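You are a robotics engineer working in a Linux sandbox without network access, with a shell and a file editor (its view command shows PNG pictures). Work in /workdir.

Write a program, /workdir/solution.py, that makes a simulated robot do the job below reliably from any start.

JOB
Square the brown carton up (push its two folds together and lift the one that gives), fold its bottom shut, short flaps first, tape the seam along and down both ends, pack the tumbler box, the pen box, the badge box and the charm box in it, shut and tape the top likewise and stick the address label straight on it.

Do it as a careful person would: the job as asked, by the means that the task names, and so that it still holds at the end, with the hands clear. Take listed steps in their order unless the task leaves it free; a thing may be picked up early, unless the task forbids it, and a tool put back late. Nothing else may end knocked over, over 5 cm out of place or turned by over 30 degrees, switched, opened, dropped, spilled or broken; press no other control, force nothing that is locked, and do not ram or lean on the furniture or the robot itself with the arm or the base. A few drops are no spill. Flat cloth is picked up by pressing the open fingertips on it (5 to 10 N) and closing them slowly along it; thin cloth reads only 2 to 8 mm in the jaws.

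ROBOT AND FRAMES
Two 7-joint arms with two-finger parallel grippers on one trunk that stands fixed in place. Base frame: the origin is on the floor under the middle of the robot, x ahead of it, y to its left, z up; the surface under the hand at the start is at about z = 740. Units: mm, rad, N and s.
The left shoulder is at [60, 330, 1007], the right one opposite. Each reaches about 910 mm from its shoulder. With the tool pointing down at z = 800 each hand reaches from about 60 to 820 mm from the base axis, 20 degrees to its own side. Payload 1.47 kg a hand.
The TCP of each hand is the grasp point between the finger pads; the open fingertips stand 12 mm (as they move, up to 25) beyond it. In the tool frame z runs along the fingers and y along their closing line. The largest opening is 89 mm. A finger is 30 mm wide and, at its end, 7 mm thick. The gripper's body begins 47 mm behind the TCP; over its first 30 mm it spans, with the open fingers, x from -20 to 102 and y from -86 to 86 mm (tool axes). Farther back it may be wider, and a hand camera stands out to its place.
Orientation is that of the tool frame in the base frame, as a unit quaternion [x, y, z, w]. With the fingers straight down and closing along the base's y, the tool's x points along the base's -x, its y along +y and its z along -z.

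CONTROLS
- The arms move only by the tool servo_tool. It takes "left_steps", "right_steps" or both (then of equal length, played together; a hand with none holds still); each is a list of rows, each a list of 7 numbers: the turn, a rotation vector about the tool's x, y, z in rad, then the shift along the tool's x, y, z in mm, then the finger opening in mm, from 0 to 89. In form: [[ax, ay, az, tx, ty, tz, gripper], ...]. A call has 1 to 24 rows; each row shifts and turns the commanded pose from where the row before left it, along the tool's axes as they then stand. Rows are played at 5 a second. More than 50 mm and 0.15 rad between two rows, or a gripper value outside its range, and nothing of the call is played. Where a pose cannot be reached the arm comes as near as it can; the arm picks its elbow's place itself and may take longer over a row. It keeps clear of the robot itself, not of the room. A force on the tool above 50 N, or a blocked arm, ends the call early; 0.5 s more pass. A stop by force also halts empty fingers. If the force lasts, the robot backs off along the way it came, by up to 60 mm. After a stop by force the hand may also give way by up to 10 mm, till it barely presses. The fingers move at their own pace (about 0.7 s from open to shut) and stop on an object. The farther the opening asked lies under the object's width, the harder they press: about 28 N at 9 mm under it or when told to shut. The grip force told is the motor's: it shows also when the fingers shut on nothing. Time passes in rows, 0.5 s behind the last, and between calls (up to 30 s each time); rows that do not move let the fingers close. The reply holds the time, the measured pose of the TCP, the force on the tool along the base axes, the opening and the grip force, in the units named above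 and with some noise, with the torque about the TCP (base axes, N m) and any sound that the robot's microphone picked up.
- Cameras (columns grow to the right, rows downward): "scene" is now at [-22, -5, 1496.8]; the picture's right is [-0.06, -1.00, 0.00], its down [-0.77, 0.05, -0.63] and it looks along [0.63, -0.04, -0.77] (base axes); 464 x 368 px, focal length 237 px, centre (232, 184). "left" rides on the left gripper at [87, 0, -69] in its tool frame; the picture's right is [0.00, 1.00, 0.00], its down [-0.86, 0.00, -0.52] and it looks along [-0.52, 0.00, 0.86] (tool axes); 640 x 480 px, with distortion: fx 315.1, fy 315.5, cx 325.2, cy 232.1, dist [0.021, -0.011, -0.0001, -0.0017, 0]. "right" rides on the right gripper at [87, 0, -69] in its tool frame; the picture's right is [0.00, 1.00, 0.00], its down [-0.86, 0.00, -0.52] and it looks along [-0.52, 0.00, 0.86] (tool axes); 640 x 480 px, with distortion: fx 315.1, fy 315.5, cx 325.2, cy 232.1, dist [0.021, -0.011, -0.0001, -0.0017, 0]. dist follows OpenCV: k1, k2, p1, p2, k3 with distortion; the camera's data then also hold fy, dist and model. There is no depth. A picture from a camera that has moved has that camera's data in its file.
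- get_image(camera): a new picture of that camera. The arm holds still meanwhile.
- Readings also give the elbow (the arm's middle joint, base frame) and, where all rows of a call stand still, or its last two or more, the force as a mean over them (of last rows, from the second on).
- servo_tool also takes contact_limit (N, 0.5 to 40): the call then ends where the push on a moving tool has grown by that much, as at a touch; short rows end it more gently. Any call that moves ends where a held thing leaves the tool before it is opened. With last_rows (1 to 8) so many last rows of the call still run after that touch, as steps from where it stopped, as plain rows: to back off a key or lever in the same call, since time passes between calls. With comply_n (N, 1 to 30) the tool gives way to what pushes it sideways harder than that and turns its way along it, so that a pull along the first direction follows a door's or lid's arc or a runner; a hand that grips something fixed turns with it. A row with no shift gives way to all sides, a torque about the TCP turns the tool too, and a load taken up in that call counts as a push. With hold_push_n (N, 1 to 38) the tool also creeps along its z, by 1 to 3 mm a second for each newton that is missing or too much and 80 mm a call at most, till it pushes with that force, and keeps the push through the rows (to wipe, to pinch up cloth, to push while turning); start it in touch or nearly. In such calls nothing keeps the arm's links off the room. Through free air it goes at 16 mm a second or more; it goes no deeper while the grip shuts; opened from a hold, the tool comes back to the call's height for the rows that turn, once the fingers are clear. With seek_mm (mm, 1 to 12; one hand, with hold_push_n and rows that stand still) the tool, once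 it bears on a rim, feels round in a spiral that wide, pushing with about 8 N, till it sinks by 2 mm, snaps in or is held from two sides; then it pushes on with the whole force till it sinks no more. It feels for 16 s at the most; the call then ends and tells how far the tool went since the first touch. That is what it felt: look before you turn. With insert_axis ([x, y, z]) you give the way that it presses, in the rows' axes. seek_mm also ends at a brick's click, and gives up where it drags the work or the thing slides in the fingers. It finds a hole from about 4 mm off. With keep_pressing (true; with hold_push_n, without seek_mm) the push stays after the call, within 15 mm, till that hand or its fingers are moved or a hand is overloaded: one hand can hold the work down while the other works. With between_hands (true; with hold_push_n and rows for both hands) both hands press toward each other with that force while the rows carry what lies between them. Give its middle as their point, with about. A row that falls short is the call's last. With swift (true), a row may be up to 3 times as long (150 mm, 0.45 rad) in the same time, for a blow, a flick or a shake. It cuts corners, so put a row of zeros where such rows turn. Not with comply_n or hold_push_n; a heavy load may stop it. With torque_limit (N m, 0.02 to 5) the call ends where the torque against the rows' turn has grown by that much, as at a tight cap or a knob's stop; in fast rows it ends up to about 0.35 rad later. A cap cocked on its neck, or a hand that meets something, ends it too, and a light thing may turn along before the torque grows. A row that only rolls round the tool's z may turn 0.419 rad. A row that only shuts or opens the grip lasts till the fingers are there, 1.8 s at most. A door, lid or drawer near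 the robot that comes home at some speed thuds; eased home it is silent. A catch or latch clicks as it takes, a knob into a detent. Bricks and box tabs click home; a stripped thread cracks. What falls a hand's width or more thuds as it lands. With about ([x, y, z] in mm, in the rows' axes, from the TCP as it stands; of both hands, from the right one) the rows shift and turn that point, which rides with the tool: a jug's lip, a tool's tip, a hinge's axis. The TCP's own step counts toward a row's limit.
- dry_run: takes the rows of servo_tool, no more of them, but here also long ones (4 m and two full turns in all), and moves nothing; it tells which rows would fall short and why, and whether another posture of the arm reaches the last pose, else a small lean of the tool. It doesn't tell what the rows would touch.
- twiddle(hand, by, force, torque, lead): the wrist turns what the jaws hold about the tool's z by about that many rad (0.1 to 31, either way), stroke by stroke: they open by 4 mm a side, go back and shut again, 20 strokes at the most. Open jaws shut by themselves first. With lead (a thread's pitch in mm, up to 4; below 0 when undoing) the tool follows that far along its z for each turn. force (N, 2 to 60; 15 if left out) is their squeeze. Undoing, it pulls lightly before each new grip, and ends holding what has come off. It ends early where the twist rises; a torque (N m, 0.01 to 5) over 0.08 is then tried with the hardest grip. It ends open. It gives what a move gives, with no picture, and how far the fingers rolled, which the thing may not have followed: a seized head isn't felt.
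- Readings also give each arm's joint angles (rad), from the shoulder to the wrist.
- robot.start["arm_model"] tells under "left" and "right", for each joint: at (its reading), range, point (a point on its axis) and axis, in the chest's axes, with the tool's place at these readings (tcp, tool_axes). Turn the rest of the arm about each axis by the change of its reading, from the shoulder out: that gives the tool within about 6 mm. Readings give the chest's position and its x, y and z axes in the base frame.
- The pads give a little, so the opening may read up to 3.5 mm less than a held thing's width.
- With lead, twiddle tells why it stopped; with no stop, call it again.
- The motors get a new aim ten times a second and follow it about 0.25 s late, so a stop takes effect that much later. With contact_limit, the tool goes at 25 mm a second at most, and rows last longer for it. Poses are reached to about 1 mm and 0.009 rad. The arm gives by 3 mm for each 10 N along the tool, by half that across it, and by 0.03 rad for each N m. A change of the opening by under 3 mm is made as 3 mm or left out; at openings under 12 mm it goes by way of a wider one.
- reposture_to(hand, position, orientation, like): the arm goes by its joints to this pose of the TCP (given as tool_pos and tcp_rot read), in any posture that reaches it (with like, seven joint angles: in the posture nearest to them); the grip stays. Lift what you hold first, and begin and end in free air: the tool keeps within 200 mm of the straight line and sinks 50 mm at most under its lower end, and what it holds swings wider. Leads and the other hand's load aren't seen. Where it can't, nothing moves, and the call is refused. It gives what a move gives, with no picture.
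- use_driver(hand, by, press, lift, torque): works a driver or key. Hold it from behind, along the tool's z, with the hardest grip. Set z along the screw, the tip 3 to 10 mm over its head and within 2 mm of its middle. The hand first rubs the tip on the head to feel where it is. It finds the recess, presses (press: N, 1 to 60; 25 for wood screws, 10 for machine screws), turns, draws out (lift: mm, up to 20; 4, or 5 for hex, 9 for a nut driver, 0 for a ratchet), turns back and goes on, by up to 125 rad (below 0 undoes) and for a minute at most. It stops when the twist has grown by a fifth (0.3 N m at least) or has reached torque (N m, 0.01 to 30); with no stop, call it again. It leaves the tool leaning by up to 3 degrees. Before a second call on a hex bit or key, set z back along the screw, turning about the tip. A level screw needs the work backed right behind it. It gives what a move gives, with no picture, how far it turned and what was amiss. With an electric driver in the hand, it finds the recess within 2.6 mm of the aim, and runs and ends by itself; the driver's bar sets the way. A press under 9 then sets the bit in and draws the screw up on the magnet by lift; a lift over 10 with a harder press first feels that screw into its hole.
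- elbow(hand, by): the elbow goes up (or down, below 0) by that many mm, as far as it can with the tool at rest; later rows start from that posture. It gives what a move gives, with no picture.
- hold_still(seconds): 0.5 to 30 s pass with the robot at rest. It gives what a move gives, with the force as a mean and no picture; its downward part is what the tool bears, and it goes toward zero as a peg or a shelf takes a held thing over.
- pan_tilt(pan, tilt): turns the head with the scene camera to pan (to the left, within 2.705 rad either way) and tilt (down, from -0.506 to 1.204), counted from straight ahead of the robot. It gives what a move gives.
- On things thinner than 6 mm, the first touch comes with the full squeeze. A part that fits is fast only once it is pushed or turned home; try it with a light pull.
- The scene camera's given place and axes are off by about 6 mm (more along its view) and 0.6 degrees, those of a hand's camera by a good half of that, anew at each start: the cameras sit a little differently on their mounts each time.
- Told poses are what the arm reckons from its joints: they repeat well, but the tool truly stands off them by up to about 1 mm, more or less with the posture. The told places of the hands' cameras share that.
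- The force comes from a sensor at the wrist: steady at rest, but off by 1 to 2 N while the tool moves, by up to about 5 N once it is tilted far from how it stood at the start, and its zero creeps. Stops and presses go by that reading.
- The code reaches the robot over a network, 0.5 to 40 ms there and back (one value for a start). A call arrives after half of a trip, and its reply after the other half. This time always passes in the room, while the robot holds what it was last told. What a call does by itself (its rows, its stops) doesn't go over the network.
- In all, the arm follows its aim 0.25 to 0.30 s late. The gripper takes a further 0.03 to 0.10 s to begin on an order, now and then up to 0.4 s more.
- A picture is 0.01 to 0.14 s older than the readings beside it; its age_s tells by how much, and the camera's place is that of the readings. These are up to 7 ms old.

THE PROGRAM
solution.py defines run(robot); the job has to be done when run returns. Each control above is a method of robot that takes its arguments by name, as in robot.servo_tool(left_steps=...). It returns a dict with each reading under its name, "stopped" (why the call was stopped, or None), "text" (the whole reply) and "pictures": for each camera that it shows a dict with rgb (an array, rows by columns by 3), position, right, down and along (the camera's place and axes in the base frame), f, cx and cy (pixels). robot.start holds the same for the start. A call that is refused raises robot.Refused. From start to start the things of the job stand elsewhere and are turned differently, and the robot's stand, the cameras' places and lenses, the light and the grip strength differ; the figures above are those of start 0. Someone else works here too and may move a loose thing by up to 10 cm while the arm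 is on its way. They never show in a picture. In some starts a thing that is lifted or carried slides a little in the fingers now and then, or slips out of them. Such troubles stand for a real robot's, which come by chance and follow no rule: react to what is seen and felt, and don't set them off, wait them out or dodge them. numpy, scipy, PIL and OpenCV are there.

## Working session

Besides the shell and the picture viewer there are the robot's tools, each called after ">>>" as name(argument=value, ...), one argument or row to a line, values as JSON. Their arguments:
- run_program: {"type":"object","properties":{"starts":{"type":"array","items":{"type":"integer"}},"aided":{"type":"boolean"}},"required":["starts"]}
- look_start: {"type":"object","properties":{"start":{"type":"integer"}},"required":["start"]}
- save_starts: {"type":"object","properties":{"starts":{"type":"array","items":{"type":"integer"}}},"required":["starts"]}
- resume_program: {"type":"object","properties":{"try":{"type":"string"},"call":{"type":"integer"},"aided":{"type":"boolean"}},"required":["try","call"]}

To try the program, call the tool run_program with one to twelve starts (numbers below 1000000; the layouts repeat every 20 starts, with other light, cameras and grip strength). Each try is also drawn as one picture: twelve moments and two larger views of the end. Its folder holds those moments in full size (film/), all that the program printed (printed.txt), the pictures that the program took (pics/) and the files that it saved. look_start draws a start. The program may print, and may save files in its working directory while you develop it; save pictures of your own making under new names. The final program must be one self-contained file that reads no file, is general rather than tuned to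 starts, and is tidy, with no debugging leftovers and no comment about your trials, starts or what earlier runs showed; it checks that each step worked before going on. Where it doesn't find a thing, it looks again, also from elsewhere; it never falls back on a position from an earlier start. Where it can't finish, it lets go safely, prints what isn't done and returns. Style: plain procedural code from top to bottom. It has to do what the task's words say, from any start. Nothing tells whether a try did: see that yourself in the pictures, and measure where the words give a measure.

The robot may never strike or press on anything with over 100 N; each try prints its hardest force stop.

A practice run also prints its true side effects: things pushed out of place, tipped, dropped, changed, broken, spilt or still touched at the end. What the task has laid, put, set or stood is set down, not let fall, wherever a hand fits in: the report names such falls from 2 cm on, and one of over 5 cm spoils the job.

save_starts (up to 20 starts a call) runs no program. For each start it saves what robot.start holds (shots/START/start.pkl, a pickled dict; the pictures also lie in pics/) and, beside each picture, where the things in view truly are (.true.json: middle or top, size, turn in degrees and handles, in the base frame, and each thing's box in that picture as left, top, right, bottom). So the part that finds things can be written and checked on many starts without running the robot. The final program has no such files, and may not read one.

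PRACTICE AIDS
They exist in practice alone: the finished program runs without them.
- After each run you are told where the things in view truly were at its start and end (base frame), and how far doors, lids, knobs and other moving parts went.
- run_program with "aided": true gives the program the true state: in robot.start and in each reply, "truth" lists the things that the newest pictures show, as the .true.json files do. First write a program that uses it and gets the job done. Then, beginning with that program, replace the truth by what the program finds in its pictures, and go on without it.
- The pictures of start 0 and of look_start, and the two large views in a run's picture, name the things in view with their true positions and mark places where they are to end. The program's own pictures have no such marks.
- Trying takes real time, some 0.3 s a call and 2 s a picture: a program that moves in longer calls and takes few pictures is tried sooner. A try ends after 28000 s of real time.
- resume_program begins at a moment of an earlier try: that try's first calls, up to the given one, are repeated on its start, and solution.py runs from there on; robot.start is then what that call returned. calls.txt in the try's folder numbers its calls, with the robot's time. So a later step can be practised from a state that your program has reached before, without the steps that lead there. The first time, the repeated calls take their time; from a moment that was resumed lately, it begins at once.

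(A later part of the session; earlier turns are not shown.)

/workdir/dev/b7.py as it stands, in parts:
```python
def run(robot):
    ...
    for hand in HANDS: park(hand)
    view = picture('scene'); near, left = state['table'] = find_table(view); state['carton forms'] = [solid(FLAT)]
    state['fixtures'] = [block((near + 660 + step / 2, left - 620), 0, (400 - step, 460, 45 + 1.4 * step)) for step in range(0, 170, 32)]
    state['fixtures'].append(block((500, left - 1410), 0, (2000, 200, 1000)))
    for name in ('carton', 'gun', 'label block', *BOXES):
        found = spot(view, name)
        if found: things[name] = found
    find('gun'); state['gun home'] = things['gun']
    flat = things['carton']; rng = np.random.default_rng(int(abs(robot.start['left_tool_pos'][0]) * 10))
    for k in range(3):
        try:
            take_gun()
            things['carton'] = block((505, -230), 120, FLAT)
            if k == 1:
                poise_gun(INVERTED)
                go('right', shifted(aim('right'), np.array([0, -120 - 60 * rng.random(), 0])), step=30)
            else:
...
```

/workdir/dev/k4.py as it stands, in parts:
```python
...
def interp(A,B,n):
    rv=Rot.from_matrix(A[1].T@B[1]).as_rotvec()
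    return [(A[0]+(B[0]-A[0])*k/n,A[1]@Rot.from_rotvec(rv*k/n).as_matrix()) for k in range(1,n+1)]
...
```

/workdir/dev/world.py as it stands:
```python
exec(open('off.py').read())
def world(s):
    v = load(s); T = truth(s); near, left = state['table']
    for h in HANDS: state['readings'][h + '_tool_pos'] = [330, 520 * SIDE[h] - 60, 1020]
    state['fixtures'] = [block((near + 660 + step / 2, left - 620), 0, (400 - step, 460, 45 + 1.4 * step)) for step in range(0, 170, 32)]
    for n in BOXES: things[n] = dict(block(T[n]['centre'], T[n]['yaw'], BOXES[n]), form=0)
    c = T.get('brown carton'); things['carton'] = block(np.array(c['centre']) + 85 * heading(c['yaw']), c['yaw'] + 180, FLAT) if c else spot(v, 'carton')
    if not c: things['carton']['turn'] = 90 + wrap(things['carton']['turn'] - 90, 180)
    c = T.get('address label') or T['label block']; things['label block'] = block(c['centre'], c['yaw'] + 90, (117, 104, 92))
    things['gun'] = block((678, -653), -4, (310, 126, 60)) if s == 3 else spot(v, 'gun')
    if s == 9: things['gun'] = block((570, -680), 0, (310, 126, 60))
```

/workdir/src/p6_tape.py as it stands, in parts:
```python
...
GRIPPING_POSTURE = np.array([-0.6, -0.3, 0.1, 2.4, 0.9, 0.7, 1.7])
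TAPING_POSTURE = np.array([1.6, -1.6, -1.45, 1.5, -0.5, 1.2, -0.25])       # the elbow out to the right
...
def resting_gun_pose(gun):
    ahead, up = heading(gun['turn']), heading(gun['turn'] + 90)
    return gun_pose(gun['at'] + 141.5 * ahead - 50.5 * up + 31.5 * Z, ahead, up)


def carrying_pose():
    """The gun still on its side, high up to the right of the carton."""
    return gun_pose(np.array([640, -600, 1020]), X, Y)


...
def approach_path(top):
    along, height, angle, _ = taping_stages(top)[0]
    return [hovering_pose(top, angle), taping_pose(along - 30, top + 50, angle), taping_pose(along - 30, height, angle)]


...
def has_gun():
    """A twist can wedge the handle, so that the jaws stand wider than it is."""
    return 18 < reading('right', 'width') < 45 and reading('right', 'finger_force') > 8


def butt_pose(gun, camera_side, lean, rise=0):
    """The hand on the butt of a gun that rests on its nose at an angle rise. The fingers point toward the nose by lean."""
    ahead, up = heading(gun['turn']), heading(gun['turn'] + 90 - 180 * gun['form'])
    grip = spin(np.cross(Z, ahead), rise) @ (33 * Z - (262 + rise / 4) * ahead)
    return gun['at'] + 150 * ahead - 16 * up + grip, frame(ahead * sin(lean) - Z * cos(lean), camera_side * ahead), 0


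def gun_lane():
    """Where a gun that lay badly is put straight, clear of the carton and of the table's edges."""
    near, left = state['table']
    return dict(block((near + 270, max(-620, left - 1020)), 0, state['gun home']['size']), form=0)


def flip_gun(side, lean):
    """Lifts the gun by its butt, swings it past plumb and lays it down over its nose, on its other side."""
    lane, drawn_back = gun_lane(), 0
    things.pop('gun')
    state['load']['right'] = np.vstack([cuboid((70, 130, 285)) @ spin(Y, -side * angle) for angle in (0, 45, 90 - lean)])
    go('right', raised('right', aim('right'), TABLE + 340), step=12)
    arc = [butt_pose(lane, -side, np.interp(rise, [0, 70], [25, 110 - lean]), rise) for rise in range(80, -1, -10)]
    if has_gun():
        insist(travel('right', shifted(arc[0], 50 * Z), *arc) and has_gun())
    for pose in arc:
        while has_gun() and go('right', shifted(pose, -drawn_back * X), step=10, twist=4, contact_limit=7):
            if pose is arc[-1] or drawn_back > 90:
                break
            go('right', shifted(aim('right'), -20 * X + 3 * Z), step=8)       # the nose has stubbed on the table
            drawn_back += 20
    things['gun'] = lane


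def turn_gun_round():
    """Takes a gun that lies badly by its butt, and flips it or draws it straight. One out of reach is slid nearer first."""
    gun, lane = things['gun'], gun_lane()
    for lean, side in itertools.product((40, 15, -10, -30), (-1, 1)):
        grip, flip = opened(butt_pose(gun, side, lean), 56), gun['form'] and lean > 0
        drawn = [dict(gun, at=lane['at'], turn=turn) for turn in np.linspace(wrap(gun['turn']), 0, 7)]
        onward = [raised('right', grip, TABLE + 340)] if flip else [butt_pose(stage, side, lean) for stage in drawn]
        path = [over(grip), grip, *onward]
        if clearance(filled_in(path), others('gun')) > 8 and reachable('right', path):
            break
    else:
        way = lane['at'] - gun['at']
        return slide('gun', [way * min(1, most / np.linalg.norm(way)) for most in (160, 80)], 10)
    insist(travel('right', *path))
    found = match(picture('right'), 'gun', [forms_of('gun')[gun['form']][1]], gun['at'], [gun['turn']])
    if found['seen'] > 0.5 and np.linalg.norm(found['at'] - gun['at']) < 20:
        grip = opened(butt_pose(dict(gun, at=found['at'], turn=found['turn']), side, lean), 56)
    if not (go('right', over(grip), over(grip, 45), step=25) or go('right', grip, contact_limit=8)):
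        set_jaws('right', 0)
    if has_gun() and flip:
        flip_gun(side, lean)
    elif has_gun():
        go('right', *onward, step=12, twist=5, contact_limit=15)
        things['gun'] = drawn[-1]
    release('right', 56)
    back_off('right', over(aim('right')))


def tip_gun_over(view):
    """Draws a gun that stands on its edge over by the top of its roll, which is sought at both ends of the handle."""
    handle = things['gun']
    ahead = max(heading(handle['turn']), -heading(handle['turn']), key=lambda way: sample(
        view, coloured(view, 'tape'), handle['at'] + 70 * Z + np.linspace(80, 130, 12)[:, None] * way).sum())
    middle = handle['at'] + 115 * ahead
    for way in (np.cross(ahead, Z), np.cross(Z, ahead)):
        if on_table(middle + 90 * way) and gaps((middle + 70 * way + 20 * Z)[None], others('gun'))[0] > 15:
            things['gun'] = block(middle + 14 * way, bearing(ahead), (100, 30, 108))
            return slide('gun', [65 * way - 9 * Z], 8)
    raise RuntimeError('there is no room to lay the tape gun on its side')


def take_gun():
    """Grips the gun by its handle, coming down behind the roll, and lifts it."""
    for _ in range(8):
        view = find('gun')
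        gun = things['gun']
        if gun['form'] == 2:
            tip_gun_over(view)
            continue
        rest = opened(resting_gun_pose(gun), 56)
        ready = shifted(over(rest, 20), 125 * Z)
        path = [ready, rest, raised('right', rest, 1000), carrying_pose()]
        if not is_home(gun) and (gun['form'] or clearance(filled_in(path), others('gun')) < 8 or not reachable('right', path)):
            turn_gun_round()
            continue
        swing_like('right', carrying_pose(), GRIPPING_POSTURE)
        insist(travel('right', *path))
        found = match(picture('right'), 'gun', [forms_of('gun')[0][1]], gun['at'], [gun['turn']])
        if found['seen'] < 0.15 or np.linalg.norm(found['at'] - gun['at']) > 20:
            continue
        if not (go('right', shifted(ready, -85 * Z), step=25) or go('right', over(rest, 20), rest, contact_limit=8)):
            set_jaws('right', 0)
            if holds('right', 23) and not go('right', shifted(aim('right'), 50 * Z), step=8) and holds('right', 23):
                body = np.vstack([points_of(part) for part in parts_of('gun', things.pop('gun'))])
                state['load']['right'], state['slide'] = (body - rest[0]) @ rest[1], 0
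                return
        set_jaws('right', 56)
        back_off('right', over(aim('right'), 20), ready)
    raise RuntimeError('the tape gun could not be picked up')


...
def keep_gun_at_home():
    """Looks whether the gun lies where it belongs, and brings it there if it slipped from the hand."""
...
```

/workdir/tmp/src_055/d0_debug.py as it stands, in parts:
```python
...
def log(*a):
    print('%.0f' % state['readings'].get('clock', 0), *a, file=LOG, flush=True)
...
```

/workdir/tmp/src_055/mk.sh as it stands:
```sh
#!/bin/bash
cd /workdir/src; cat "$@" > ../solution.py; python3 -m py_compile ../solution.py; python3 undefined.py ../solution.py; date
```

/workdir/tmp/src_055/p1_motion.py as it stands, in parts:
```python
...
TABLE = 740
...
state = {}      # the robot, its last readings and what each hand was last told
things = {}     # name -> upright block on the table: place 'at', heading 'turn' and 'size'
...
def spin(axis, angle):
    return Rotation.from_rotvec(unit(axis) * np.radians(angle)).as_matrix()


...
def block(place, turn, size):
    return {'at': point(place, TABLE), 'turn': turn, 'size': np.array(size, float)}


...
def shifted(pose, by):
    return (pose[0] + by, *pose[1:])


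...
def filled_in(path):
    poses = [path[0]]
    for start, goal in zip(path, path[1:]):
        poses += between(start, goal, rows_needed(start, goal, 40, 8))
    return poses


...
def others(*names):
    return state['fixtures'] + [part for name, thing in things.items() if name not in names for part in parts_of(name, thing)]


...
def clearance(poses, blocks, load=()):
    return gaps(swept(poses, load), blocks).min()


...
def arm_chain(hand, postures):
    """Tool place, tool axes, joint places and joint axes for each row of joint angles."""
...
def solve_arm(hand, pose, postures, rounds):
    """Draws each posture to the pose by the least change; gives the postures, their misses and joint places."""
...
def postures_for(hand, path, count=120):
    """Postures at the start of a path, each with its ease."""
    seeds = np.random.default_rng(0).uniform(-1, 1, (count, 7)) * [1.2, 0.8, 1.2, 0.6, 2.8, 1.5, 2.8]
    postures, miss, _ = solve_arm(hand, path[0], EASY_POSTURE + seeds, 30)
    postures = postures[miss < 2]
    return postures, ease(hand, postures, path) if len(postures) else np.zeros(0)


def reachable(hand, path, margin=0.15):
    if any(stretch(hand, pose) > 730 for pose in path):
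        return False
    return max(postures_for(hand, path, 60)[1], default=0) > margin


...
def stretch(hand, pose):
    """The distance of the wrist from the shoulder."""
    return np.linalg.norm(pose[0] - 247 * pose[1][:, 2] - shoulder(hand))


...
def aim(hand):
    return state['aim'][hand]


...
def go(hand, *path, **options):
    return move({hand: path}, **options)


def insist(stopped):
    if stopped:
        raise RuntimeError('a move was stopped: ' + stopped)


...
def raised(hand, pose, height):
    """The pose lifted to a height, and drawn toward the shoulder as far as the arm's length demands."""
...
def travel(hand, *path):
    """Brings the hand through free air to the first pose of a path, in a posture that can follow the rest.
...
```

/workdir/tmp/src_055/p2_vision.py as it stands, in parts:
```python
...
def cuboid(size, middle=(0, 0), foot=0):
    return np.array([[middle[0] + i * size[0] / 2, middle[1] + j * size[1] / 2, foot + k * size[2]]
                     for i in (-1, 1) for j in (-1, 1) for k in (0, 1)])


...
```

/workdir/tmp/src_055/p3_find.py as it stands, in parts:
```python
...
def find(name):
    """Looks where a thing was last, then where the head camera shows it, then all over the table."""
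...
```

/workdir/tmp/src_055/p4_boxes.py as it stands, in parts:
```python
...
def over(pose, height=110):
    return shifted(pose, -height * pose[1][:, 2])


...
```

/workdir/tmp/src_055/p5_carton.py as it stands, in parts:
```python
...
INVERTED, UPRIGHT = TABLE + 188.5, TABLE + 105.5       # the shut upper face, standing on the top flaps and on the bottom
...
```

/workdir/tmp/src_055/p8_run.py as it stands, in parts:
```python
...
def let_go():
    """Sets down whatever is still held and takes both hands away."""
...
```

```bash
cd /workdir; awk '$1>=128 && $1<=175' runs/056_start105/log.txt | cut -c1-250; grep -B3 -A3 DROP runs/056_start114/log.txt | cut -c1-200; cd dev; cat > g17.py <<'E'
exec(open('world.py').read()); world(0)
things['carton'] = block((505,-230),120,(247,177,188))
for top in (INVERTED, UPRIGHT):
    entry = shifted(approach_path(top)[0], np.array([0,-120,0]))
    a = solve_arm('right', carrying_pose(), GRIPPING_POSTURE[None], 30)[0][0]; b = solve_arm('right', entry, TAPING_POSTURE[None], 30)[0][0]
    print(a, b)
    g = block((500,-600),0,(310,126,60)); rest = resting_gun_pose(g); com = (g['at']+30*Z+40*X - rest[0]) @ rest[1]
    P, A, _, _ = arm_chain('right', np.linspace(a,b,9))
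    for p, ax in zip(P, A): print(p.round(), (p + ax @ com).round())
E
python3 g17.py
```

```text
129 slide<tip_gun_over r [ 307 -655  857] F[ 0.  -0.6 -0.3] w0.0  
130 back_off<slide r [ 306 -655  888] F[ 0.  -0.4 -0.3] w0.0  
131 travel<look r [ 281 -620 1033] F[-0.1 -0.9 -0.4] w88.7  
131 SPOT v11 gun [ 301.3 -636.6] 293.3 form 0 clear true [306.0, -633.0, 769.0] -67.0
136 SWING right [-0.3 -0.8 -0.5  2.6 -0.6  1.   0.4] [-0.7 -0.4  0.   2.5  0.9  0.6  1.8] True
140 change_posture<change_posture r [ 262 -589  912] F[ 0.  -0.7 -0.3] w55.8  
140 POSTURE right [-0.7 -0.4  0.   2.5  0.9  0.6  1.8] [-1.1 -0.5  0.7  2.8  2.4 -0.3  1.4] 
142 take_gun<keep_gun_at_home r [ 262 -590  827] F[-0.2 -0.9 -0.1] w55.8  
143 take_gun<keep_gun_at_home r [ 262 -590  820] F[ 0.2 -0.7 -0.1] w55.8  STOP the right arm fell short
143    joints [[-1.85, -0.65, 1.47, 2.85, 2.73, 0.16, 1.36]] [array([ 267.8, -601.5,  772.5])] 8]
143 set_jaws<take_gun r [ 262 -590  820] F[ 0.  -0.7  0.2] w55.8  
144 back_off<take_gun r [ 262 -590  820] F[ 0.  -0.8 -0.1] w55.8  STOP the right arm fell short
144    joints [[-1.85, -0.65, 1.47, 2.85, 2.73, 0.16, 1.36]] [array([ 256.5, -577.3,  834.4])] 8]
145 back_off<take_gun r [ 262 -590  820] F[-0.3 -0.8  0. ] w55.8  STOP the right arm fell short
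145    joints [[-1.85, -0.65, 1.47, 2.85, 2.73, 0.16, 1.36]] [array([ 262.4, -589. ,  912.1])] 8]
147 change_posture<change_posture r [ 262 -589 1009] F[-0.1 -0.2 -0.7] w55.8  
152 change_posture<change_posture r [ 270 -596 1032] F[-0.3 -0.6 -0.3] w88.7  
152 POSTURE right [-1.8 -0.7  1.5  2.9  2.7  0.2  1.4] [ 0.4 -0.6 -0.8  2.2  2.4 -1.1 -2.4] 
152 SPOT v13 gun [ 303.5 -636.5] 293.7 form 0 clear true [306.0, -633.0, 769.0] -67.0
160 SWING right [ 0.4 -0.6 -0.8  2.2  2.4 -1.1 -2.4] [-0.7 -0.4  0.   2.5  0.9  0.6  1.8] True
164 change_posture<change_posture r [ 265 -589  912] F[-0.3 -0.9 -0.1] w56.1  
164 POSTURE right [-0.7 -0.4  0.   2.5  0.9  0.6  1.8] [-1.1 -0.5  0.7  2.8  2.4 -0.3  1.4] 
166 take_gun<keep_gun_at_home r [ 264 -590  827] F[ 0.2 -1.   0.1] w55.8  
166 take_gun<keep_gun_at_home r [ 264 -590  816] F[ 0.1 -0.7  0. ] w55.8  STOP the right arm fell short
166    joints [[-1.87, -0.68, 1.52, 2.85, 2.71, 0.18, 1.41]] [array([ 269.6, -601.6,  772.5])] 8]
167 set_jaws<take_gun r [ 264 -590  816] F[ 0.  -0.7 -0.1] w55.8  
168 back_off<take_gun r [ 263 -588  817] F[-0.3 -0.8 -0.2] w56.1  STOP the right arm fell short
168    joints [[-1.86, -0.67, 1.51, 2.85, 2.71, 0.18, 1.41]] [array([ 258.9, -577.1,  830.8])] 8]
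169 back_off<take_gun r [ 263 -588  817] F[-0.2 -0.9 -0.1] w56.1  STOP the right arm fell short
169    joints [[-1.86, -0.67, 1.51, 2.85, 2.71, 0.18, 1.41]] [array([ 264.2, -589.1,  912.1])] 8]
171 change_posture<change_posture r [ 263 -589 1009] F[ 0.2 -0.5 -0.2] w55.8  
27 set_jaws<take_gun r [ 587 -618  772] F[0.2 1.1 0. ] w22.0  
29 take_gun<run r [ 586 -619  822] F[-0.2  0.2 -4.1] w22.0  
32 run<<module> r [ 453 -566 1020] F[ 0.1  0.1 -4. ] w22.0 g28  
33 DROP
34 set_jaws<release r [ 488 -447 1240] F[-0.2  0.1  0. ] w55.5 g0 : thud, thud 
37 run<<module> r [ 488 -447 1270] F[-0.3  0.3 -0.1] w55.5  
37 == keep_gun_at_home
[-0.7 -0.4  0.   2.5  0.9  0.6  1.8] [ 1.6 -1.3 -1.2  1.4 -0.3  1.4  0. ]
[ 453. -566. 1021.] [ 539. -549. 1018.]
[ 490. -503. 1133.] [ 561. -452. 1131.]
[ 488. -446. 1235.] [ 535. -373. 1226.]
[ 460. -416. 1317.] [ 486. -335. 1297.]
[ 431. -421. 1370.] [ 441. -341. 1337.]
[ 423. -455. 1387.] [ 423. -380. 1343.]
[ 452. -496. 1362.] [ 444. -427. 1310.]
[ 514. -517. 1294.] [ 498. -455. 1235.]
[ 589. -498. 1188.] [ 562. -446. 1123.]
[-0.7 -0.4  0.   2.5  0.9  0.6  1.8] [ 1.6 -1.4 -1.3  1.6 -0.4  1.3 -0.1]
[ 453. -566. 1021.] [ 539. -549. 1018.]
[ 482. -511. 1127.] [ 553. -461. 1125.]
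[ 477. -464. 1223.] [ 527. -393. 1213.]
[ 450. -442. 1297.] [ 480. -363. 1276.]
[ 425. -453. 1340.] [ 440. -373. 1307.]
[ 423. -487. 1345.] [ 427. -411. 1301.]
[ 456. -523. 1306.] [ 451. -453. 1254.]
[ 519. -533. 1224.] [ 505. -470. 1165.]
[ 589. -498. 1105.] [ 562. -446. 1040.]
```

```bash
cd /workdir; for d in runs/04[4-9]_* runs/05[0-4]_*; do [ -f $d/log.txt ] && grep -B1 -h "held thing left" $d/log.txt | grep -E "poise_gun|lay_gun|roll<|run_tape|lift_gun|touch_right|round_corner|take_gun|swing" | grep "held thing" | sed "s|^|$(basename $d) |" | cut -c1-150; done | head -40; grep -l "SWING" runs/04[4-9]_*/log.txt runs/05[0-4]_*/log.txt | wc -l
```

```text
046_start106 982 lay_gun_down<tape_seam r [ 566 -514  902] F[ 0.2 -0.6  1.3] w0.0 g22 : thud STOP stopped in row 4 (right hand): the held thing left t
050_start113 416 lay_gun_down<tape_seam r [ 540 -672  978] F[-0.1 -0.4  0.1] w0.0 g18 : thud STOP stopped in row 1 (right hand): the held thing left t
050_start118 582 lower<lay_gun_down r [ 658 -551  815] F[-0.3 -0.2  0.5] w0.0 g23  STOP stopped in row 2 (right hand): the held thing left the tool; t
053_start109 88 lay_gun_down<run r [ 491 -669  923] F[ 0.   1.8 -0.2] w0.0 g19 : thud STOP stopped in row 3 (right hand): the held thing left the tool
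054_start100 814 lift_gun<tape_seam r [ 592 -386 1184] F[ 1.3  0.4 -0.1] w0.0 g23 : snap, thud STOP stopped in row 14 (right hand): the held thing lef
054_start106 1060 poise_gun<tape_seam r [ 561 -510  987] F[ 0.3 -0.3  1. ] w0.0 g23  STOP stopped in row 6 (right hand): the held thing left the tool;
054_start106 1060 RAISED poise_gun RuntimeError('a move was stopped: stopped in row 6 (right hand): the held thing left the tool; the commanded pose i
054_start106 1234 lift_gun<tape_seam r [ 622 -417 1167] F[-0.1 -0.4  1.1] w0.0 g21 : snap, thud STOP stopped in row 11 (right hand): the held thing le
054_start109 1085 lift_gun<tape_seam r [ 580 -390 1182] F[-0.3  1.4 -0.2] w0.0 g20 : snap, thud STOP stopped in row 14 (right hand): the held thing le
054_start109 1458 poise_gun<tape_seam r [ 499 -672  999] F[-0.1  1.8 -0.4] w0.0 g21 : thud STOP stopped in row 7 (right hand): the held thing left the
054_start109 1458 RAISED poise_gun RuntimeError('a move was stopped: stopped in row 7 (right hand): the held thing left the tool; the commanded pose i
054_start113 491 poise_gun<tape_seam r [ 455 -566 1021] F[ 0.  -0.2  0. ] w0.0 g18 : thud STOP stopped in row 11 (right hand): the held thing left the
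054_start113 491 RAISED poise_gun RuntimeError('a move was stopped: stopped in row 11 (right hand): the held thing left the tool; the commanded pose i
054_start115 583 poise_gun<tape_seam r [ 448 -573 1010] F[ 0.  -0.2  0.6] w0.0 g23 : thud STOP stopped in row 7 (right hand): the held thing left the 
054_start115 583 RAISED poise_gun RuntimeError('a move was stopped: stopped in row 7 (right hand): the held thing left the tool; the commanded pose is
054_start118 672 lift_gun<tape_seam r [ 615 -365 1176] F[ 0.1 -0.3  0.1] w0.0 g22 : snap, thud STOP stopped in row 12 (right hand): the held thing lef
054_start118 864 poise_gun<tape_seam r [ 657 -551  943] F[-0.1 -0.2 -0.4] w0.0 g23 : thud STOP stopped in row 5 (right hand): the held thing left the 
054_start118 864 RAISED poise_gun RuntimeError('a move was stopped: stopped in row 5 (right hand): the held thing left the tool; the commanded pose is
42
```

```bash
cd /workdir; python3 - <<'E'
p='src/p6_tape.py'; s=open(p).read()
a=s.index('def flip_gun'); b=s.index('def turn_gun_round')
s=s[:a]+'''def is_handy(path):
    """Whether the right hand gets along a path at the gun, with the arm neither stretched nor folded up."""
    return (all(270 < stretch('right', pose) < 695 for pose in path) and clearance(filled_in(path), others('gun')) > 8
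            and reachable('right', path))


def flip_gun(side, lean):
    """Lifts the gun by its butt, swings it past plumb and lays it down over its nose, on its other side.

    The hand draws back as it sinks, or the nose would stub on the table.
    """
    lane = gun_lane()
    things.pop('gun')
    state['load']['right'] = np.vstack([cuboid((70, 130, 285)) @ spin(Y, -side * angle) for angle in (0, 45, 90 - lean)])
    go('right', raised('right', aim('right'), TABLE + 340), step=12)
    arc = [shifted(butt_pose(lane, -side, np.interp(rise, [0, 70], [25, 110 - lean]), rise), np.interp(rise, [40, 80], [-40, 40]) * X)
           for rise in range(80, -1, -10)]
    if has_gun():
        insist(travel('right', shifted(arc[0], 50 * Z), *arc) and has_gun())
    for pose in arc:
        for drawn_back in (0, 15, 30):
            if not has_gun() or not go('right', shifted(pose, -drawn_back * X), step=10, twist=4, contact_limit=15):
                break
    things['gun'] = lane


'''+s[b:]
s=s.replace("""        if clearance(filled_in(path), others('gun')) > 8 and reachable('right', path):
            break
    else:
        way = lane""","""        if is_handy(path):
            break
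    else:
        way = lane""")
s=s.replace("""(gun['form'] or clearance(filled_in(path), others('gun')) < 8 or not reachable('right', path)):""","""(gun['form'] or not is_handy(path)):""")
open(p,'w').write(s)
E
cd dev; cat > g18.py <<'E'
exec(open('world.py').read())
for s in (0, 1, 4, 5, 7, 10, 14, 16):
    world(s); near, left = state['table']; things['carton'] = block((max(505, near+125),-230),120,(247,177,188)); lane = gun_lane()
    state['fixtures'].append(block((500, left - 1410), 0, (2000, 200, 1000)))
    out=[]
    for side, lean in itertools.product((-1,1),(40,15)):
        arc = [shifted(butt_pose(lane, -side, np.interp(rise, [0, 70], [25, 110 - lean]), rise), np.interp(rise, [40, 80], [-40, 40]) * X) for rise in range(80, -1, -10)]
        out.append((side, lean, round(min(stretch('right',p) for p in arc)), round(max(stretch('right',p) for p in arc)), round(max(postures_for('right', arc)[1], default=0),2), round(clearance(arc, others('gun')))))
    g = dict(lane, at=lane['at']-40*X); rest = resting_gun_pose(g)
    print(s, near, left, out, round(stretch('right', rest)), [round(stretch('right', shifted(over(rest,20),125*Z)))], round(stretch('right', raised('right', rest, 1000))))
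E
python3 g18.py
```

```text
Traceback (most recent call last):
  File "/workdir/dev/g18.py", line 3, in <module>
    world(s); near, left = state['table']; things['carton'] = block((max(505, near+125),-230),120,(247,177,188)); lane = gun_lane()
                                                                                                                         ~~~~~~~~^^
  File "<string>", line 83, in gun_lane
KeyError: 'gun home'
```

```bash
cd /workdir/dev; cat >> world.py <<'E'
    state['fixtures'].append(block((500, left - 1410), 0, (2000, 200, 1000))); state['gun home'] = things['gun']
E
python3 g18.py
```

```text
0 244.0 372.0 [(-1, 40, 355, 510, np.float64(0.5), 195), (-1, 15, 341, 489, np.float64(0.24), 193), (1, 40, 355, 510, np.float64(0.5), 195), (1, 15, 341, 489, np.float64(0.49), 196)] 370 [369] 406
1 344.0 380.0 [(-1, 40, 413, 591, np.float64(0.5), 201), (-1, 15, 394, 571, np.float64(0.44), 199), (1, 40, 413, 591, np.float64(0.5), 201), (1, 15, 394, 571, np.float64(0.43), 202)] 433 [429] 463
4 336.0 316.0 [(-1, 40, 408, 584, np.float64(0.5), 156), (-1, 15, 389, 564, np.float64(0.42), 157), (1, 40, 408, 584, np.float64(0.5), 156), (1, 15, 389, 564, np.float64(0.44), 157)] 427 [423] 458
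5 200.0 460.0 [(-1, 40, 282, 441, np.float64(0.5), 160), (-1, 15, 269, 418, np.float64(0.15), 151), (1, 40, 282, 441, np.float64(0.5), 160), (1, 15, 269, 418, np.float64(0.31), 151)] 297 [298] 340
7 364.0 372.0 [(-1, 40, 426, 608, np.float64(0.5), 195), (-1, 15, 406, 587, np.float64(0.5), 193), (1, 40, 426, 608, np.float64(0.5), 195), (1, 15, 406, 587, np.float64(0.5), 196)] 447 [442] 476
10 288.0 440.0 [(-1, 40, 347, 523, np.float64(0.5), 169), (-1, 15, 328, 502, np.float64(0.3), 165), (1, 40, 347, 523, np.float64(0.5), 169), (1, 15, 328, 502, np.float64(0.5), 165)] 366 [363] 401
14 404.0 388.0 [(-1, 40, 455, 642, np.float64(0.5), 203), (-1, 15, 434, 622, np.float64(0.12), 203), (1, 40, 455, 642, np.float64(0.5), 203), (1, 15, 434, 622, np.float64(-0.44), 203)] 476 [471] 504
16 344.0 328.0 [(-1, 40, 413, 591, np.float64(0.5), 163), (-1, 15, 394, 570, np.float64(0.44), 164), (1, 40, 413, 591, np.float64(0.5), 163), (1, 15, 394, 570, np.float64(0.43), 164)] 433 [428] 463
```

```bash
cd /workdir; python3 - <<'E'
p='src/p6_tape.py'; s=open(p).read()
s=s.replace("block((near + 270, max(-620, left - 1020))","block((max(540, near + 270), max(-620, left - 1020))")
s=s.replace("def flip_gun(side, lean):","def flip_gun(side):").replace("for angle in (0, 45, 90 - lean)])","for angle in (0, 25, 50)])").replace("[25, 110 - lean]), rise), np.interp","[25, 70]), rise), np.interp")
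s=s.replace("gun['form'] and lean > 0","gun['form'] and lean == 40").replace("flip_gun(side, lean)\n","flip_gun(side)\n")
open(p,'w').write(s)
a=s.index('def turn_gun_round'); b=s.index('def tip_gun_over')
f=s[a:b].replace('def turn_gun_round','def force_flip').replace("gun['form'] and lean == 40","lean == 40")
t=open('dev/b7.py').read()
head=t[:t.index("    flat = things['carton']")]
open('dev/b8.py','w').write('\n\n'+f+head+'''    things['carton'] = block(things['carton']['at'], things['carton']['turn'], (410, 272, 100))
    try:
        for k in range(3):
            find('gun'); log('DROP')
            if things['gun']['form'] == 2: break
            force_flip()
        keep_gun_at_home()
        print('home')
    except RuntimeError as e:
        print(e)
    let_go()
''')
E
cd src; ./mk.sh p[1-8]_*.py d0_debug.py ../dev/b8.py
```

```text
undefined Spy line 1982
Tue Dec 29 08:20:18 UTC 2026
```

>>> run_program(
  starts=[100,101,104,105,114,110],
  aided=true,
)

```text
start 100: the program ran to its end; ended at 209 s after 96 calls; force stops 0; side effects: none; picture: runs/057_start100/film.png
truly, at the start (base frame, mm): brown carton middle [440.0, -160.0, 742.0], turned -90.0 degrees; tumbler box middle [538.0, 242.0, 768.0], turned -148.0 degrees; brown carton inside top [395.0, -160.0, 828.0], turned -90.0 degrees; pen box middle [388.0, 87.0, 752.0], turned -77.0 degrees; badge box middle [618.0, -77.0, 755.0], turned 21.0 degrees; charm box middle [511.0, 8.0, 752.0], turned 122.0 degrees; address label middle [650.0, 75.0, 830.0], turned -90.0 degrees; brown carton left wall middle [440.0, -125.0, 749.0], turned to 2.0 degrees (shut 90.0, open 0.0); brown carton left bottom flap middle [350.0, -125.0, 749.0], turned to 0.0 degrees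 (shut 90.0, open 0.0); brown carton front bottom flap middle [346.0, -160.0, 742.0], turned to 0.0 degrees (shut 90.0, open 0.0); brown carton back wall middle [440.0, -330.0, 752.0], turned to 178.0 degrees (shut 90.0, open 0.0); brown carton back bottom flap middle [346.0, -330.0, 752.0], turned to 0.0 degrees (shut 90.0, open 0.0); brown carton left top flap middle [530.0, -125.0, 749.0], turned to 0.0 degrees (shut 90.0, open 0.0); brown carton front top flap middle [534.0, -160.0, 742.0], turned to 0.0 degrees (shut 90.0, open 0.0); brown carton back top flap middle [534.0, -330.0, 752.0], turned to 0.0 degrees (shut 90.0, open 0.0); label block middle [650.0, 75.0, 785.0], turned -90.0 degrees
truly, at the end (base frame, mm): brown carton middle [440.0, -160.0, 742.0], turned -90.0 degrees; tumbler box middle [538.0, 242.0, 768.0], turned -148.0 degrees; brown carton inside top [395.0, -160.0, 828.0], turned -90.0 degrees; pen box middle [388.0, 87.0, 752.0], turned -77.0 degrees; badge box middle [618.0, -77.0, 755.0], turned 21.0 degrees; charm box middle [511.0, 8.0, 752.0], turned 122.0 degrees; address label middle [650.0, 75.0, 830.0], turned -90.0 degrees; blue tape gun middle [481.0, -593.0, 769.0], turned 10.0 degrees; brown carton right bottom flap middle [350.0, -365.0, 745.0], turned to -0.0 degrees (shut 90.0, open 0.0); brown carton right wall middle [440.0, -365.0, 745.0], turned to 2.0 degrees (shut 90.0, open 0.0); brown carton back bottom flap middle [346.0, -330.0, 752.0], turned to 0.0 degrees (shut 90.0, open 0.0); brown carton back wall middle [440.0, -330.0, 752.0], turned to 178.0 degrees (shut 90.0, open 0.0); brown carton back top flap middle [534.0, -330.0, 752.0], turned to 0.0 degrees (shut 90.0, open 0.0)
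truly, parts that move: brown carton left wall turns from 90 (shut) to 0 (open) degrees: 2 at the start, 2 to 2 on the way, 2 at the end; brown carton left bottom flap turns from 90 (shut) to 0 (open) degrees: 0 at the start, 0 to 0 on the way, 0 at the end; brown carton front bottom flap turns from 90 (shut) to 0 (open) degrees: 0 at the start, 0 to 0 on the way, 0 at the end; brown carton back wall turns from 90 (shut) to 0 (open) degrees: 178 at the start, 178 to 178 on the way, 178 at the end; brown carton back bottom flap turns from 90 (shut) to 0 (open) degrees: 0 at the start, 0 to 0 on the way, 0 at the end; brown carton left top flap turns from 90 (shut) to 0 (open) degrees: 0 at the start, 0 to 0 on the way, 0 at the end; brown carton front top flap turns from 90 (shut) to 0 (open) degrees: 0 at the start, 0 to 0 on the way, 0 at the end; brown carton back top flap turns from 90 (shut) to 0 (open) degrees: 0 at the start, 0 to 0 on the way, 0 at the end
home

start 101: the program ran to its end; ended at 318 s after 142 calls; force stops 0; side effects: none; picture: runs/057_start101/film.png
truly, at the start (base frame, mm): brown carton middle [527.0, -199.0, 742.0], turned -64.0 degrees; tumbler box middle [748.0, 216.0, 768.0], turned 11.0 degrees; brown carton inside top [487.0, -218.0, 828.0], turned -64.0 degrees; pen box middle [584.0, 7.0, 752.0], turned -172.0 degrees; badge box middle [719.0, -64.0, 755.0], turned 0.0 degrees; charm box middle [506.0, 131.0, 752.0], turned 2.0 degrees; address label middle [731.0, 95.0, 830.0], turned -93.0 degrees; brown carton back wall middle [600.0, -352.0, 752.0], turned to 178.0 degrees (shut 90.0, open 0.0); brown carton back bottom flap middle [516.0, -393.0, 752.0], turned to 0.0 degrees (shut 90.0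, open 0.0); brown carton back top flap middle [685.0, -312.0, 752.0], turned to 0.0 degrees (shut 90.0, open 0.0); brown carton front bottom flap middle [442.0, -240.0, 742.0], turned to 0.0 degrees (shut 90.0, open 0.0); brown carton left wall middle [512.0, -167.0, 749.0], turned to 2.0 degrees (shut 90.0, open 0.0); brown carton left bottom flap middle [431.0, -206.0, 749.0], turned to 0.0 degrees (shut 90.0, open 0.0); brown carton front top flap middle [612.0, -159.0, 742.0], turned to 0.0 degrees (shut 90.0, open 0.0); blue tape gun middle [609.0, -546.0, 769.0], turned 12.0 degrees; brown carton left top flap middle [593.0, -129.0, 749.0], turned to 0.0 degrees (shut 90.0, open 0.0)
truly, at the end (base frame, mm): brown carton middle [527.0, -199.0, 742.0], turned -64.0 degrees; tumbler box middle [748.0, 216.0, 768.0], turned 11.0 degrees; brown carton inside top [487.0, -218.0, 828.0], turned -64.0 degrees; pen box middle [584.0, 7.0, 752.0], turned -172.0 degrees; badge box middle [719.0, -64.0, 755.0], turned 0.0 degrees; charm box middle [506.0, 131.0, 752.0], turned 2.0 degrees; address label middle [731.0, 95.0, 830.0], turned -93.0 degrees; brown carton back bottom flap middle [516.0, -393.0, 752.0], turned to 0.0 degrees (shut 90.0, open 0.0); blue tape gun middle [614.0, -548.0, 769.0], turned 13.0 degrees; brown carton back wall middle [600.0, -352.0, 752.0], turned to 178.0 degrees (shut 90.0, open 0.0)
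truly, parts that move: brown carton back wall turns from 90 (shut) to 0 (open) degrees: 178 at the start, 178 to 178 on the way, 178 at the end; brown carton back bottom flap turns from 90 (shut) to 0 (open) degrees: 0 at the start, 0 to 0 on the way, 0 at the end; brown carton back top flap turns from 90 (shut) to 0 (open) degrees: 0 at the start, 0 to 0 on the way, 0 at the end; brown carton front bottom flap turns from 90 (shut) to 0 (open) degrees: 0 at the start, 0 to 0 on the way, 0 at the end; brown carton left wall turns from 90 (shut) to 0 (open) degrees: 2 at the start, 2 to 2 on the way, 2 at the end; brown carton left bottom flap turns from 90 (shut) to 0 (open) degrees: 0 at the start, 0 to 0 on the way, 0 at the end; brown carton front top flap turns from 90 (shut) to 0 (open) degrees: 0 at the start, 0 to 0 on the way, 0 at the end; brown carton left top flap turns from 90 (shut) to 0 (open) degrees: 0 at the start, 0 to 0 on the way, 0 at the end
home

start 104: the program ran to its end; ended at 319 s after 142 calls; force stops 0; side effects: none; picture: runs/057_start104/film.png
truly, at the start (base frame, mm): brown carton middle [556.0, -238.0, 742.0], turned -100.0 degrees; tumbler box middle [509.0, 186.0, 768.0], turned 118.0 degrees; brown carton inside top [512.0, -230.0, 828.0], turned -100.0 degrees; pen box middle [490.0, -43.0, 752.0], turned -174.0 degrees; badge box middle [646.0, 131.0, 755.0], turned -60.0 degrees; charm box middle [632.0, 43.0, 752.0], turned -25.0 degrees; address label middle [750.0, 25.0, 830.0], turned -90.0 degrees; brown carton left bottom flap middle [474.0, -187.0, 749.0], turned to 0.0 degrees (shut 90.0, open 0.0); brown carton front bottom flap middle [463.0, -221.0, 742.0], turned to 0.0 degrees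 (shut 90.0, open 0.0); label block middle [750.0, 25.0, 785.0], turned -90.0 degrees; brown carton left wall middle [562.0, -204.0, 749.0], turned to 2.0 degrees (shut 90.0, open 0.0); brown carton back bottom flap middle [433.0, -388.0, 752.0], turned to 0.0 degrees (shut 90.0, open 0.0)
truly, at the end (base frame, mm): brown carton middle [556.0, -238.0, 742.0], turned -100.0 degrees; tumbler box middle [509.0, 186.0, 768.0], turned 118.0 degrees; brown carton inside top [512.0, -230.0, 828.0], turned -100.0 degrees; pen box middle [490.0, -43.0, 752.0], turned -174.0 degrees; badge box middle [646.0, 131.0, 755.0], turned -60.0 degrees; charm box middle [632.0, 43.0, 752.0], turned -25.0 degrees; address label middle [750.0, 25.0, 830.0], turned -90.0 degrees; brown carton right bottom flap middle [431.0, -424.0, 745.0], turned to -0.0 degrees (shut 90.0, open 0.0); brown carton back bottom flap middle [433.0, -388.0, 752.0], turned to 0.0 degrees (shut 90.0, open 0.0); blue tape gun middle [577.0, -645.0, 769.0], turned 11.0 degrees; brown carton back wall middle [525.0, -405.0, 752.0], turned to 178.0 degrees (shut 90.0, open 0.0); brown carton back top flap middle [618.0, -422.0, 752.0], turned to 0.0 degrees (shut 90.0, open 0.0)
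truly, parts that move: brown carton left bottom flap turns from 90 (shut) to 0 (open) degrees: 0 at the start, 0 to 0 on the way, 0 at the end; brown carton front bottom flap turns from 90 (shut) to 0 (open) degrees: 0 at the start, 0 to 0 on the way, 0 at the end; brown carton left wall turns from 90 (shut) to 0 (open) degrees: 2 at the start, 2 to 2 on the way, 2 at the end; brown carton back bottom flap turns from 90 (shut) to 0 (open) degrees: 0 at the start, 0 to 0 on the way, 0 at the end; brown carton back wall turns from 90 (shut) to 0 (open) degrees: 178 at the start, 178 to 178 on the way, 178 at the end; brown carton back top flap turns from 90 (shut) to 0 (open) degrees: 0 at the start, 0 to 0 on the way, 0 at the end; brown carton right top flap turns from 90 (shut) to 0 (open) degrees: -0 at the start, -0 to -0 on the way, -0 at the end; brown carton right wall turns from 90 (shut) to 0 (open) degrees: 2 at the start, 2 to 2 on the way, 2 at the end
home

start 105: the program ran to its end; ended at 322 s after 148 calls; force stops 0; side effects: none; picture: runs/057_start105/film.png
truly, at the start (base frame, mm): brown carton middle [455.0, -76.0, 742.0], turned -118.0 degrees; tumbler box middle [501.0, 340.0, 768.0], turned -20.0 degrees; brown carton inside top [416.0, -55.0, 828.0], turned -118.0 degrees; pen box middle [405.0, 222.0, 752.0], turned 21.0 degrees; badge box middle [619.0, 63.0, 755.0], turned 91.0 degrees; charm box middle [675.0, 208.0, 752.0], turned -177.0 degrees; address label middle [571.0, 189.0, 830.0], turned -78.0 degrees; brown carton back wall middle [374.0, -226.0, 752.0], turned to 178.0 degrees (shut 90.0, open 0.0); brown carton back top flap middle [457.0, -271.0, 752.0], turned to 0.0 degrees (shut 90.0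, open 0.0); brown carton left wall middle [471.0, -46.0, 749.0], turned to 2.0 degrees (shut 90.0, open 0.0); brown carton front top flap middle [537.0, -121.0, 742.0], turned to 0.0 degrees (shut 90.0, open 0.0); brown carton left top flap middle [551.0, -88.0, 749.0], turned to 0.0 degrees (shut 90.0, open 0.0); brown carton back bottom flap middle [291.0, -181.0, 752.0], turned to 0.0 degrees (shut 90.0, open 0.0); brown carton front bottom flap middle [372.0, -32.0, 742.0], turned to 0.0 degrees (shut 90.0, open 0.0); brown carton left bottom flap middle [392.0, -3.0, 749.0], turned to 0.0 degrees (shut 90.0, open 0.0); label block middle [571.0, 189.0, 785.0], turned -78.0 degrees
truly, at the end (base frame, mm): brown carton middle [455.0, -76.0, 742.0], turned -118.0 degrees; tumbler box middle [501.0, 340.0, 768.0], turned -20.0 degrees; brown carton inside top [416.0, -55.0, 828.0], turned -118.0 degrees; pen box middle [405.0, 222.0, 752.0], turned 21.0 degrees; badge box middle [619.0, 63.0, 755.0], turned 91.0 degrees; charm box middle [675.0, 208.0, 752.0], turned -177.0 degrees; address label middle [571.0, 189.0, 830.0], turned -78.0 degrees; blue tape gun middle [545.0, -532.0, 767.0], turned -1.0 degrees; brown carton back top flap middle [457.0, -271.0, 752.0], turned to 0.0 degrees (shut 90.0, open 0.0); label block middle [571.0, 189.0, 785.0], turned -78.0 degrees; brown carton back wall middle [374.0, -226.0, 752.0], turned to 178.0 degrees (shut 90.0, open 0.0)
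truly, parts that move: brown carton back wall turns from 90 (shut) to 0 (open) degrees: 178 at the start, 178 to 178 on the way, 178 at the end; brown carton back top flap turns from 90 (shut) to 0 (open) degrees: 0 at the start, 0 to 0 on the way, 0 at the end; brown carton left wall turns from 90 (shut) to 0 (open) degrees: 2 at the start, 2 to 2 on the way, 2 at the end; brown carton front top flap turns from 90 (shut) to 0 (open) degrees: 0 at the start, 0 to 0 on the way, 0 at the end; brown carton left top flap turns from 90 (shut) to 0 (open) degrees: 0 at the start, 0 to 0 on the way, 0 at the end; brown carton back bottom flap turns from 90 (shut) to 0 (open) degrees: 0 at the start, 0 to 0 on the way, 0 at the end; brown carton front bottom flap turns from 90 (shut) to 0 (open) degrees: 0 at the start, 0 to 0 on the way, 0 at the end; brown carton left bottom flap turns from 90 (shut) to 0 (open) degrees: 0 at the start, 0 to 0 on the way, 0 at the end
the tape gun could not be picked up

start 114: the program ran to its end; ended at 306 s after 133 calls; force stops 0; side effects: none; picture: runs/057_start114/film.png
truly, at the start (base frame, mm): brown carton middle [606.0, -194.0, 742.0], turned -78.0 degrees; tumbler box middle [556.0, 203.0, 768.0], turned -163.0 degrees; brown carton inside top [562.0, -203.0, 828.0], turned -78.0 degrees; pen box middle [615.0, 22.0, 752.0], turned -1.0 degrees; badge box middle [474.0, 50.0, 755.0], turned 110.0 degrees; charm box middle [748.0, 191.0, 752.0], turned -9.0 degrees; address label middle [800.0, 75.0, 830.0], turned -90.0 degrees; brown carton left bottom flap middle [510.0, -178.0, 749.0], turned to 0.0 degrees (shut 90.0, open 0.0); brown carton front bottom flap middle [514.0, -214.0,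 742.0], turned to 0.0 degrees (shut 90.0, open 0.0); brown carton left wall middle [599.0, -160.0, 749.0], turned to 2.0 degrees (shut 90.0, open 0.0); brown carton back bottom flap middle [549.0, -380.0, 752.0], turned to 0.0 degrees (shut 90.0, open 0.0); brown carton left top flap middle [687.0, -141.0, 749.0], turned to 0.0 degrees (shut 90.0, open 0.0); brown carton front top flap middle [698.0, -175.0, 742.0], turned to 0.0 degrees (shut 90.0, open 0.0); brown carton back wall middle [641.0, -361.0, 752.0], turned to 178.0 degrees (shut 90.0, open 0.0); label block middle [800.0, 75.0, 785.0], turned -90.0 degrees; brown carton back top flap middle [733.0, -341.0, 752.0], turned to 0.0 degrees (shut 90.0, open 0.0)
truly, at the end (base frame, mm): brown carton middle [606.0, -194.0, 742.0], turned -78.0 degrees; tumbler box middle [556.0, 203.0, 768.0], turned -163.0 degrees; brown carton inside top [562.0, -203.0, 828.0], turned -78.0 degrees; pen box middle [615.0, 22.0, 752.0], turned -1.0 degrees; badge box middle [474.0, 50.0, 755.0], turned 110.0 degrees; charm box middle [748.0, 191.0, 752.0], turned -9.0 degrees; address label middle [800.0, 75.0, 830.0], turned -90.0 degrees; brown carton back bottom flap middle [549.0, -380.0, 752.0], turned to 0.0 degrees (shut 90.0, open 0.0); blue tape gun middle [630.0, -595.0, 769.0], turned 11.0 degrees
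truly, parts that move: brown carton left bottom flap turns from 90 (shut) to 0 (open) degrees: 0 at the start, 0 to 0 on the way, 0 at the end; brown carton front bottom flap turns from 90 (shut) to 0 (open) degrees: 0 at the start, 0 to 0 on the way, 0 at the end; brown carton left wall turns from 90 (shut) to 0 (open) degrees: 2 at the start, 2 to 2 on the way, 2 at the end; brown carton back bottom flap turns from 90 (shut) to 0 (open) degrees: 0 at the start, 0 to 0 on the way, 0 at the end; brown carton left top flap turns from 90 (shut) to 0 (open) degrees: 0 at the start, 0 to 0 on the way, 0 at the end; brown carton front top flap turns from 90 (shut) to 0 (open) degrees: 0 at the start, 0 to 0 on the way, 0 at the end; brown carton back wall turns from 90 (shut) to 0 (open) degrees: 178 at the start, 178 to 178 on the way, 178 at the end; brown carton back top flap turns from 90 (shut) to 0 (open) degrees: 0 at the start, 0 to 0 on the way, 0 at the end
home

start 110: the program ran to its end; ended at 307 s after 133 calls; force stops 0; side effects: none; picture: runs/057_start110/film.png
truly, at the start (base frame, mm): brown carton middle [500.0, -134.0, 742.0], turned -100.0 degrees; tumbler box middle [620.0, 163.0, 768.0], turned -74.0 degrees; brown carton inside top [456.0, -126.0, 828.0], turned -100.0 degrees; pen box middle [493.0, 39.0, 752.0], turned 174.0 degrees; badge box middle [476.0, 167.0, 755.0], turned 29.0 degrees; charm box middle [406.0, 255.0, 752.0], turned 162.0 degrees; address label middle [740.0, 105.0, 830.0], turned -107.0 degrees; brown carton left bottom flap middle [417.0, -84.0, 749.0], turned to 0.0 degrees (shut 90.0, open 0.0); brown carton front bottom flap middle [407.0, -118.0, 742.0], turned to 0.0 degrees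 (shut 90.0, open 0.0); brown carton left wall middle [505.0, -99.0, 749.0], turned to 2.0 degrees (shut 90.0, open 0.0); brown carton left top flap middle [594.0, -114.0, 749.0], turned to 0.0 degrees (shut 90.0, open 0.0); brown carton back bottom flap middle [378.0, -285.0, 752.0], turned to 0.0 degrees (shut 90.0, open 0.0); brown carton front top flap middle [592.0, -150.0, 742.0], turned to 0.0 degrees (shut 90.0, open 0.0); brown carton back wall middle [471.0, -301.0, 752.0], turned to 178.0 degrees (shut 90.0, open 0.0); brown carton back top flap middle [563.0, -317.0, 752.0], turned to 0.0 degrees (shut 90.0, open 0.0); label block middle [740.0, 105.0, 785.0], turned -107.0 degrees
truly, at the end (base frame, mm): brown carton middle [500.0, -134.0, 742.0], turned -100.0 degrees; tumbler box middle [620.0, 163.0, 768.0], turned -74.0 degrees; brown carton inside top [456.0, -126.0, 828.0], turned -100.0 degrees; pen box middle [493.0, 39.0, 752.0], turned 174.0 degrees; badge box middle [476.0, 167.0, 755.0], turned 29.0 degrees; charm box middle [406.0, 255.0, 752.0], turned 162.0 degrees; address label middle [740.0, 105.0, 830.0], turned -107.0 degrees; brown carton right bottom flap middle [376.0, -321.0, 745.0], turned to -0.0 degrees (shut 90.0, open 0.0); blue tape gun middle [588.0, -526.0, 769.0], turned 21.0 degrees; brown carton back bottom flap middle [378.0, -285.0, 752.0], turned to 0.0 degrees (shut 90.0, open 0.0); brown carton back wall middle [471.0, -301.0, 752.0], turned to 178.0 degrees (shut 90.0, open 0.0); brown carton back top flap middle [563.0, -317.0, 752.0], turned to 0.0 degrees (shut 90.0, open 0.0)
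truly, parts that move: brown carton left bottom flap turns from 90 (shut) to 0 (open) degrees: 0 at the start, 0 to 0 on the way, 0 at the end; brown carton front bottom flap turns from 90 (shut) to 0 (open) degrees: 0 at the start, 0 to 0 on the way, 0 at the end; brown carton left wall turns from 90 (shut) to 0 (open) degrees: 2 at the start, 2 to 2 on the way, 2 at the end; brown carton left top flap turns from 90 (shut) to 0 (open) degrees: 0 at the start, 0 to 0 on the way, 0 at the end; brown carton back bottom flap turns from 90 (shut) to 0 (open) degrees: 0 at the start, 0 to 0 on the way, 0 at the end; brown carton front top flap turns from 90 (shut) to 0 (open) degrees: 0 at the start, 0 to 0 on the way, 0 at the end; brown carton back wall turns from 90 (shut) to 0 (open) degrees: 178 at the start, 178 to 178 on the way, 178 at the end; brown carton back top flap turns from 90 (shut) to 0 (open) degrees: 0 at the start, 0 to 0 on the way, 0 at the end
home
```

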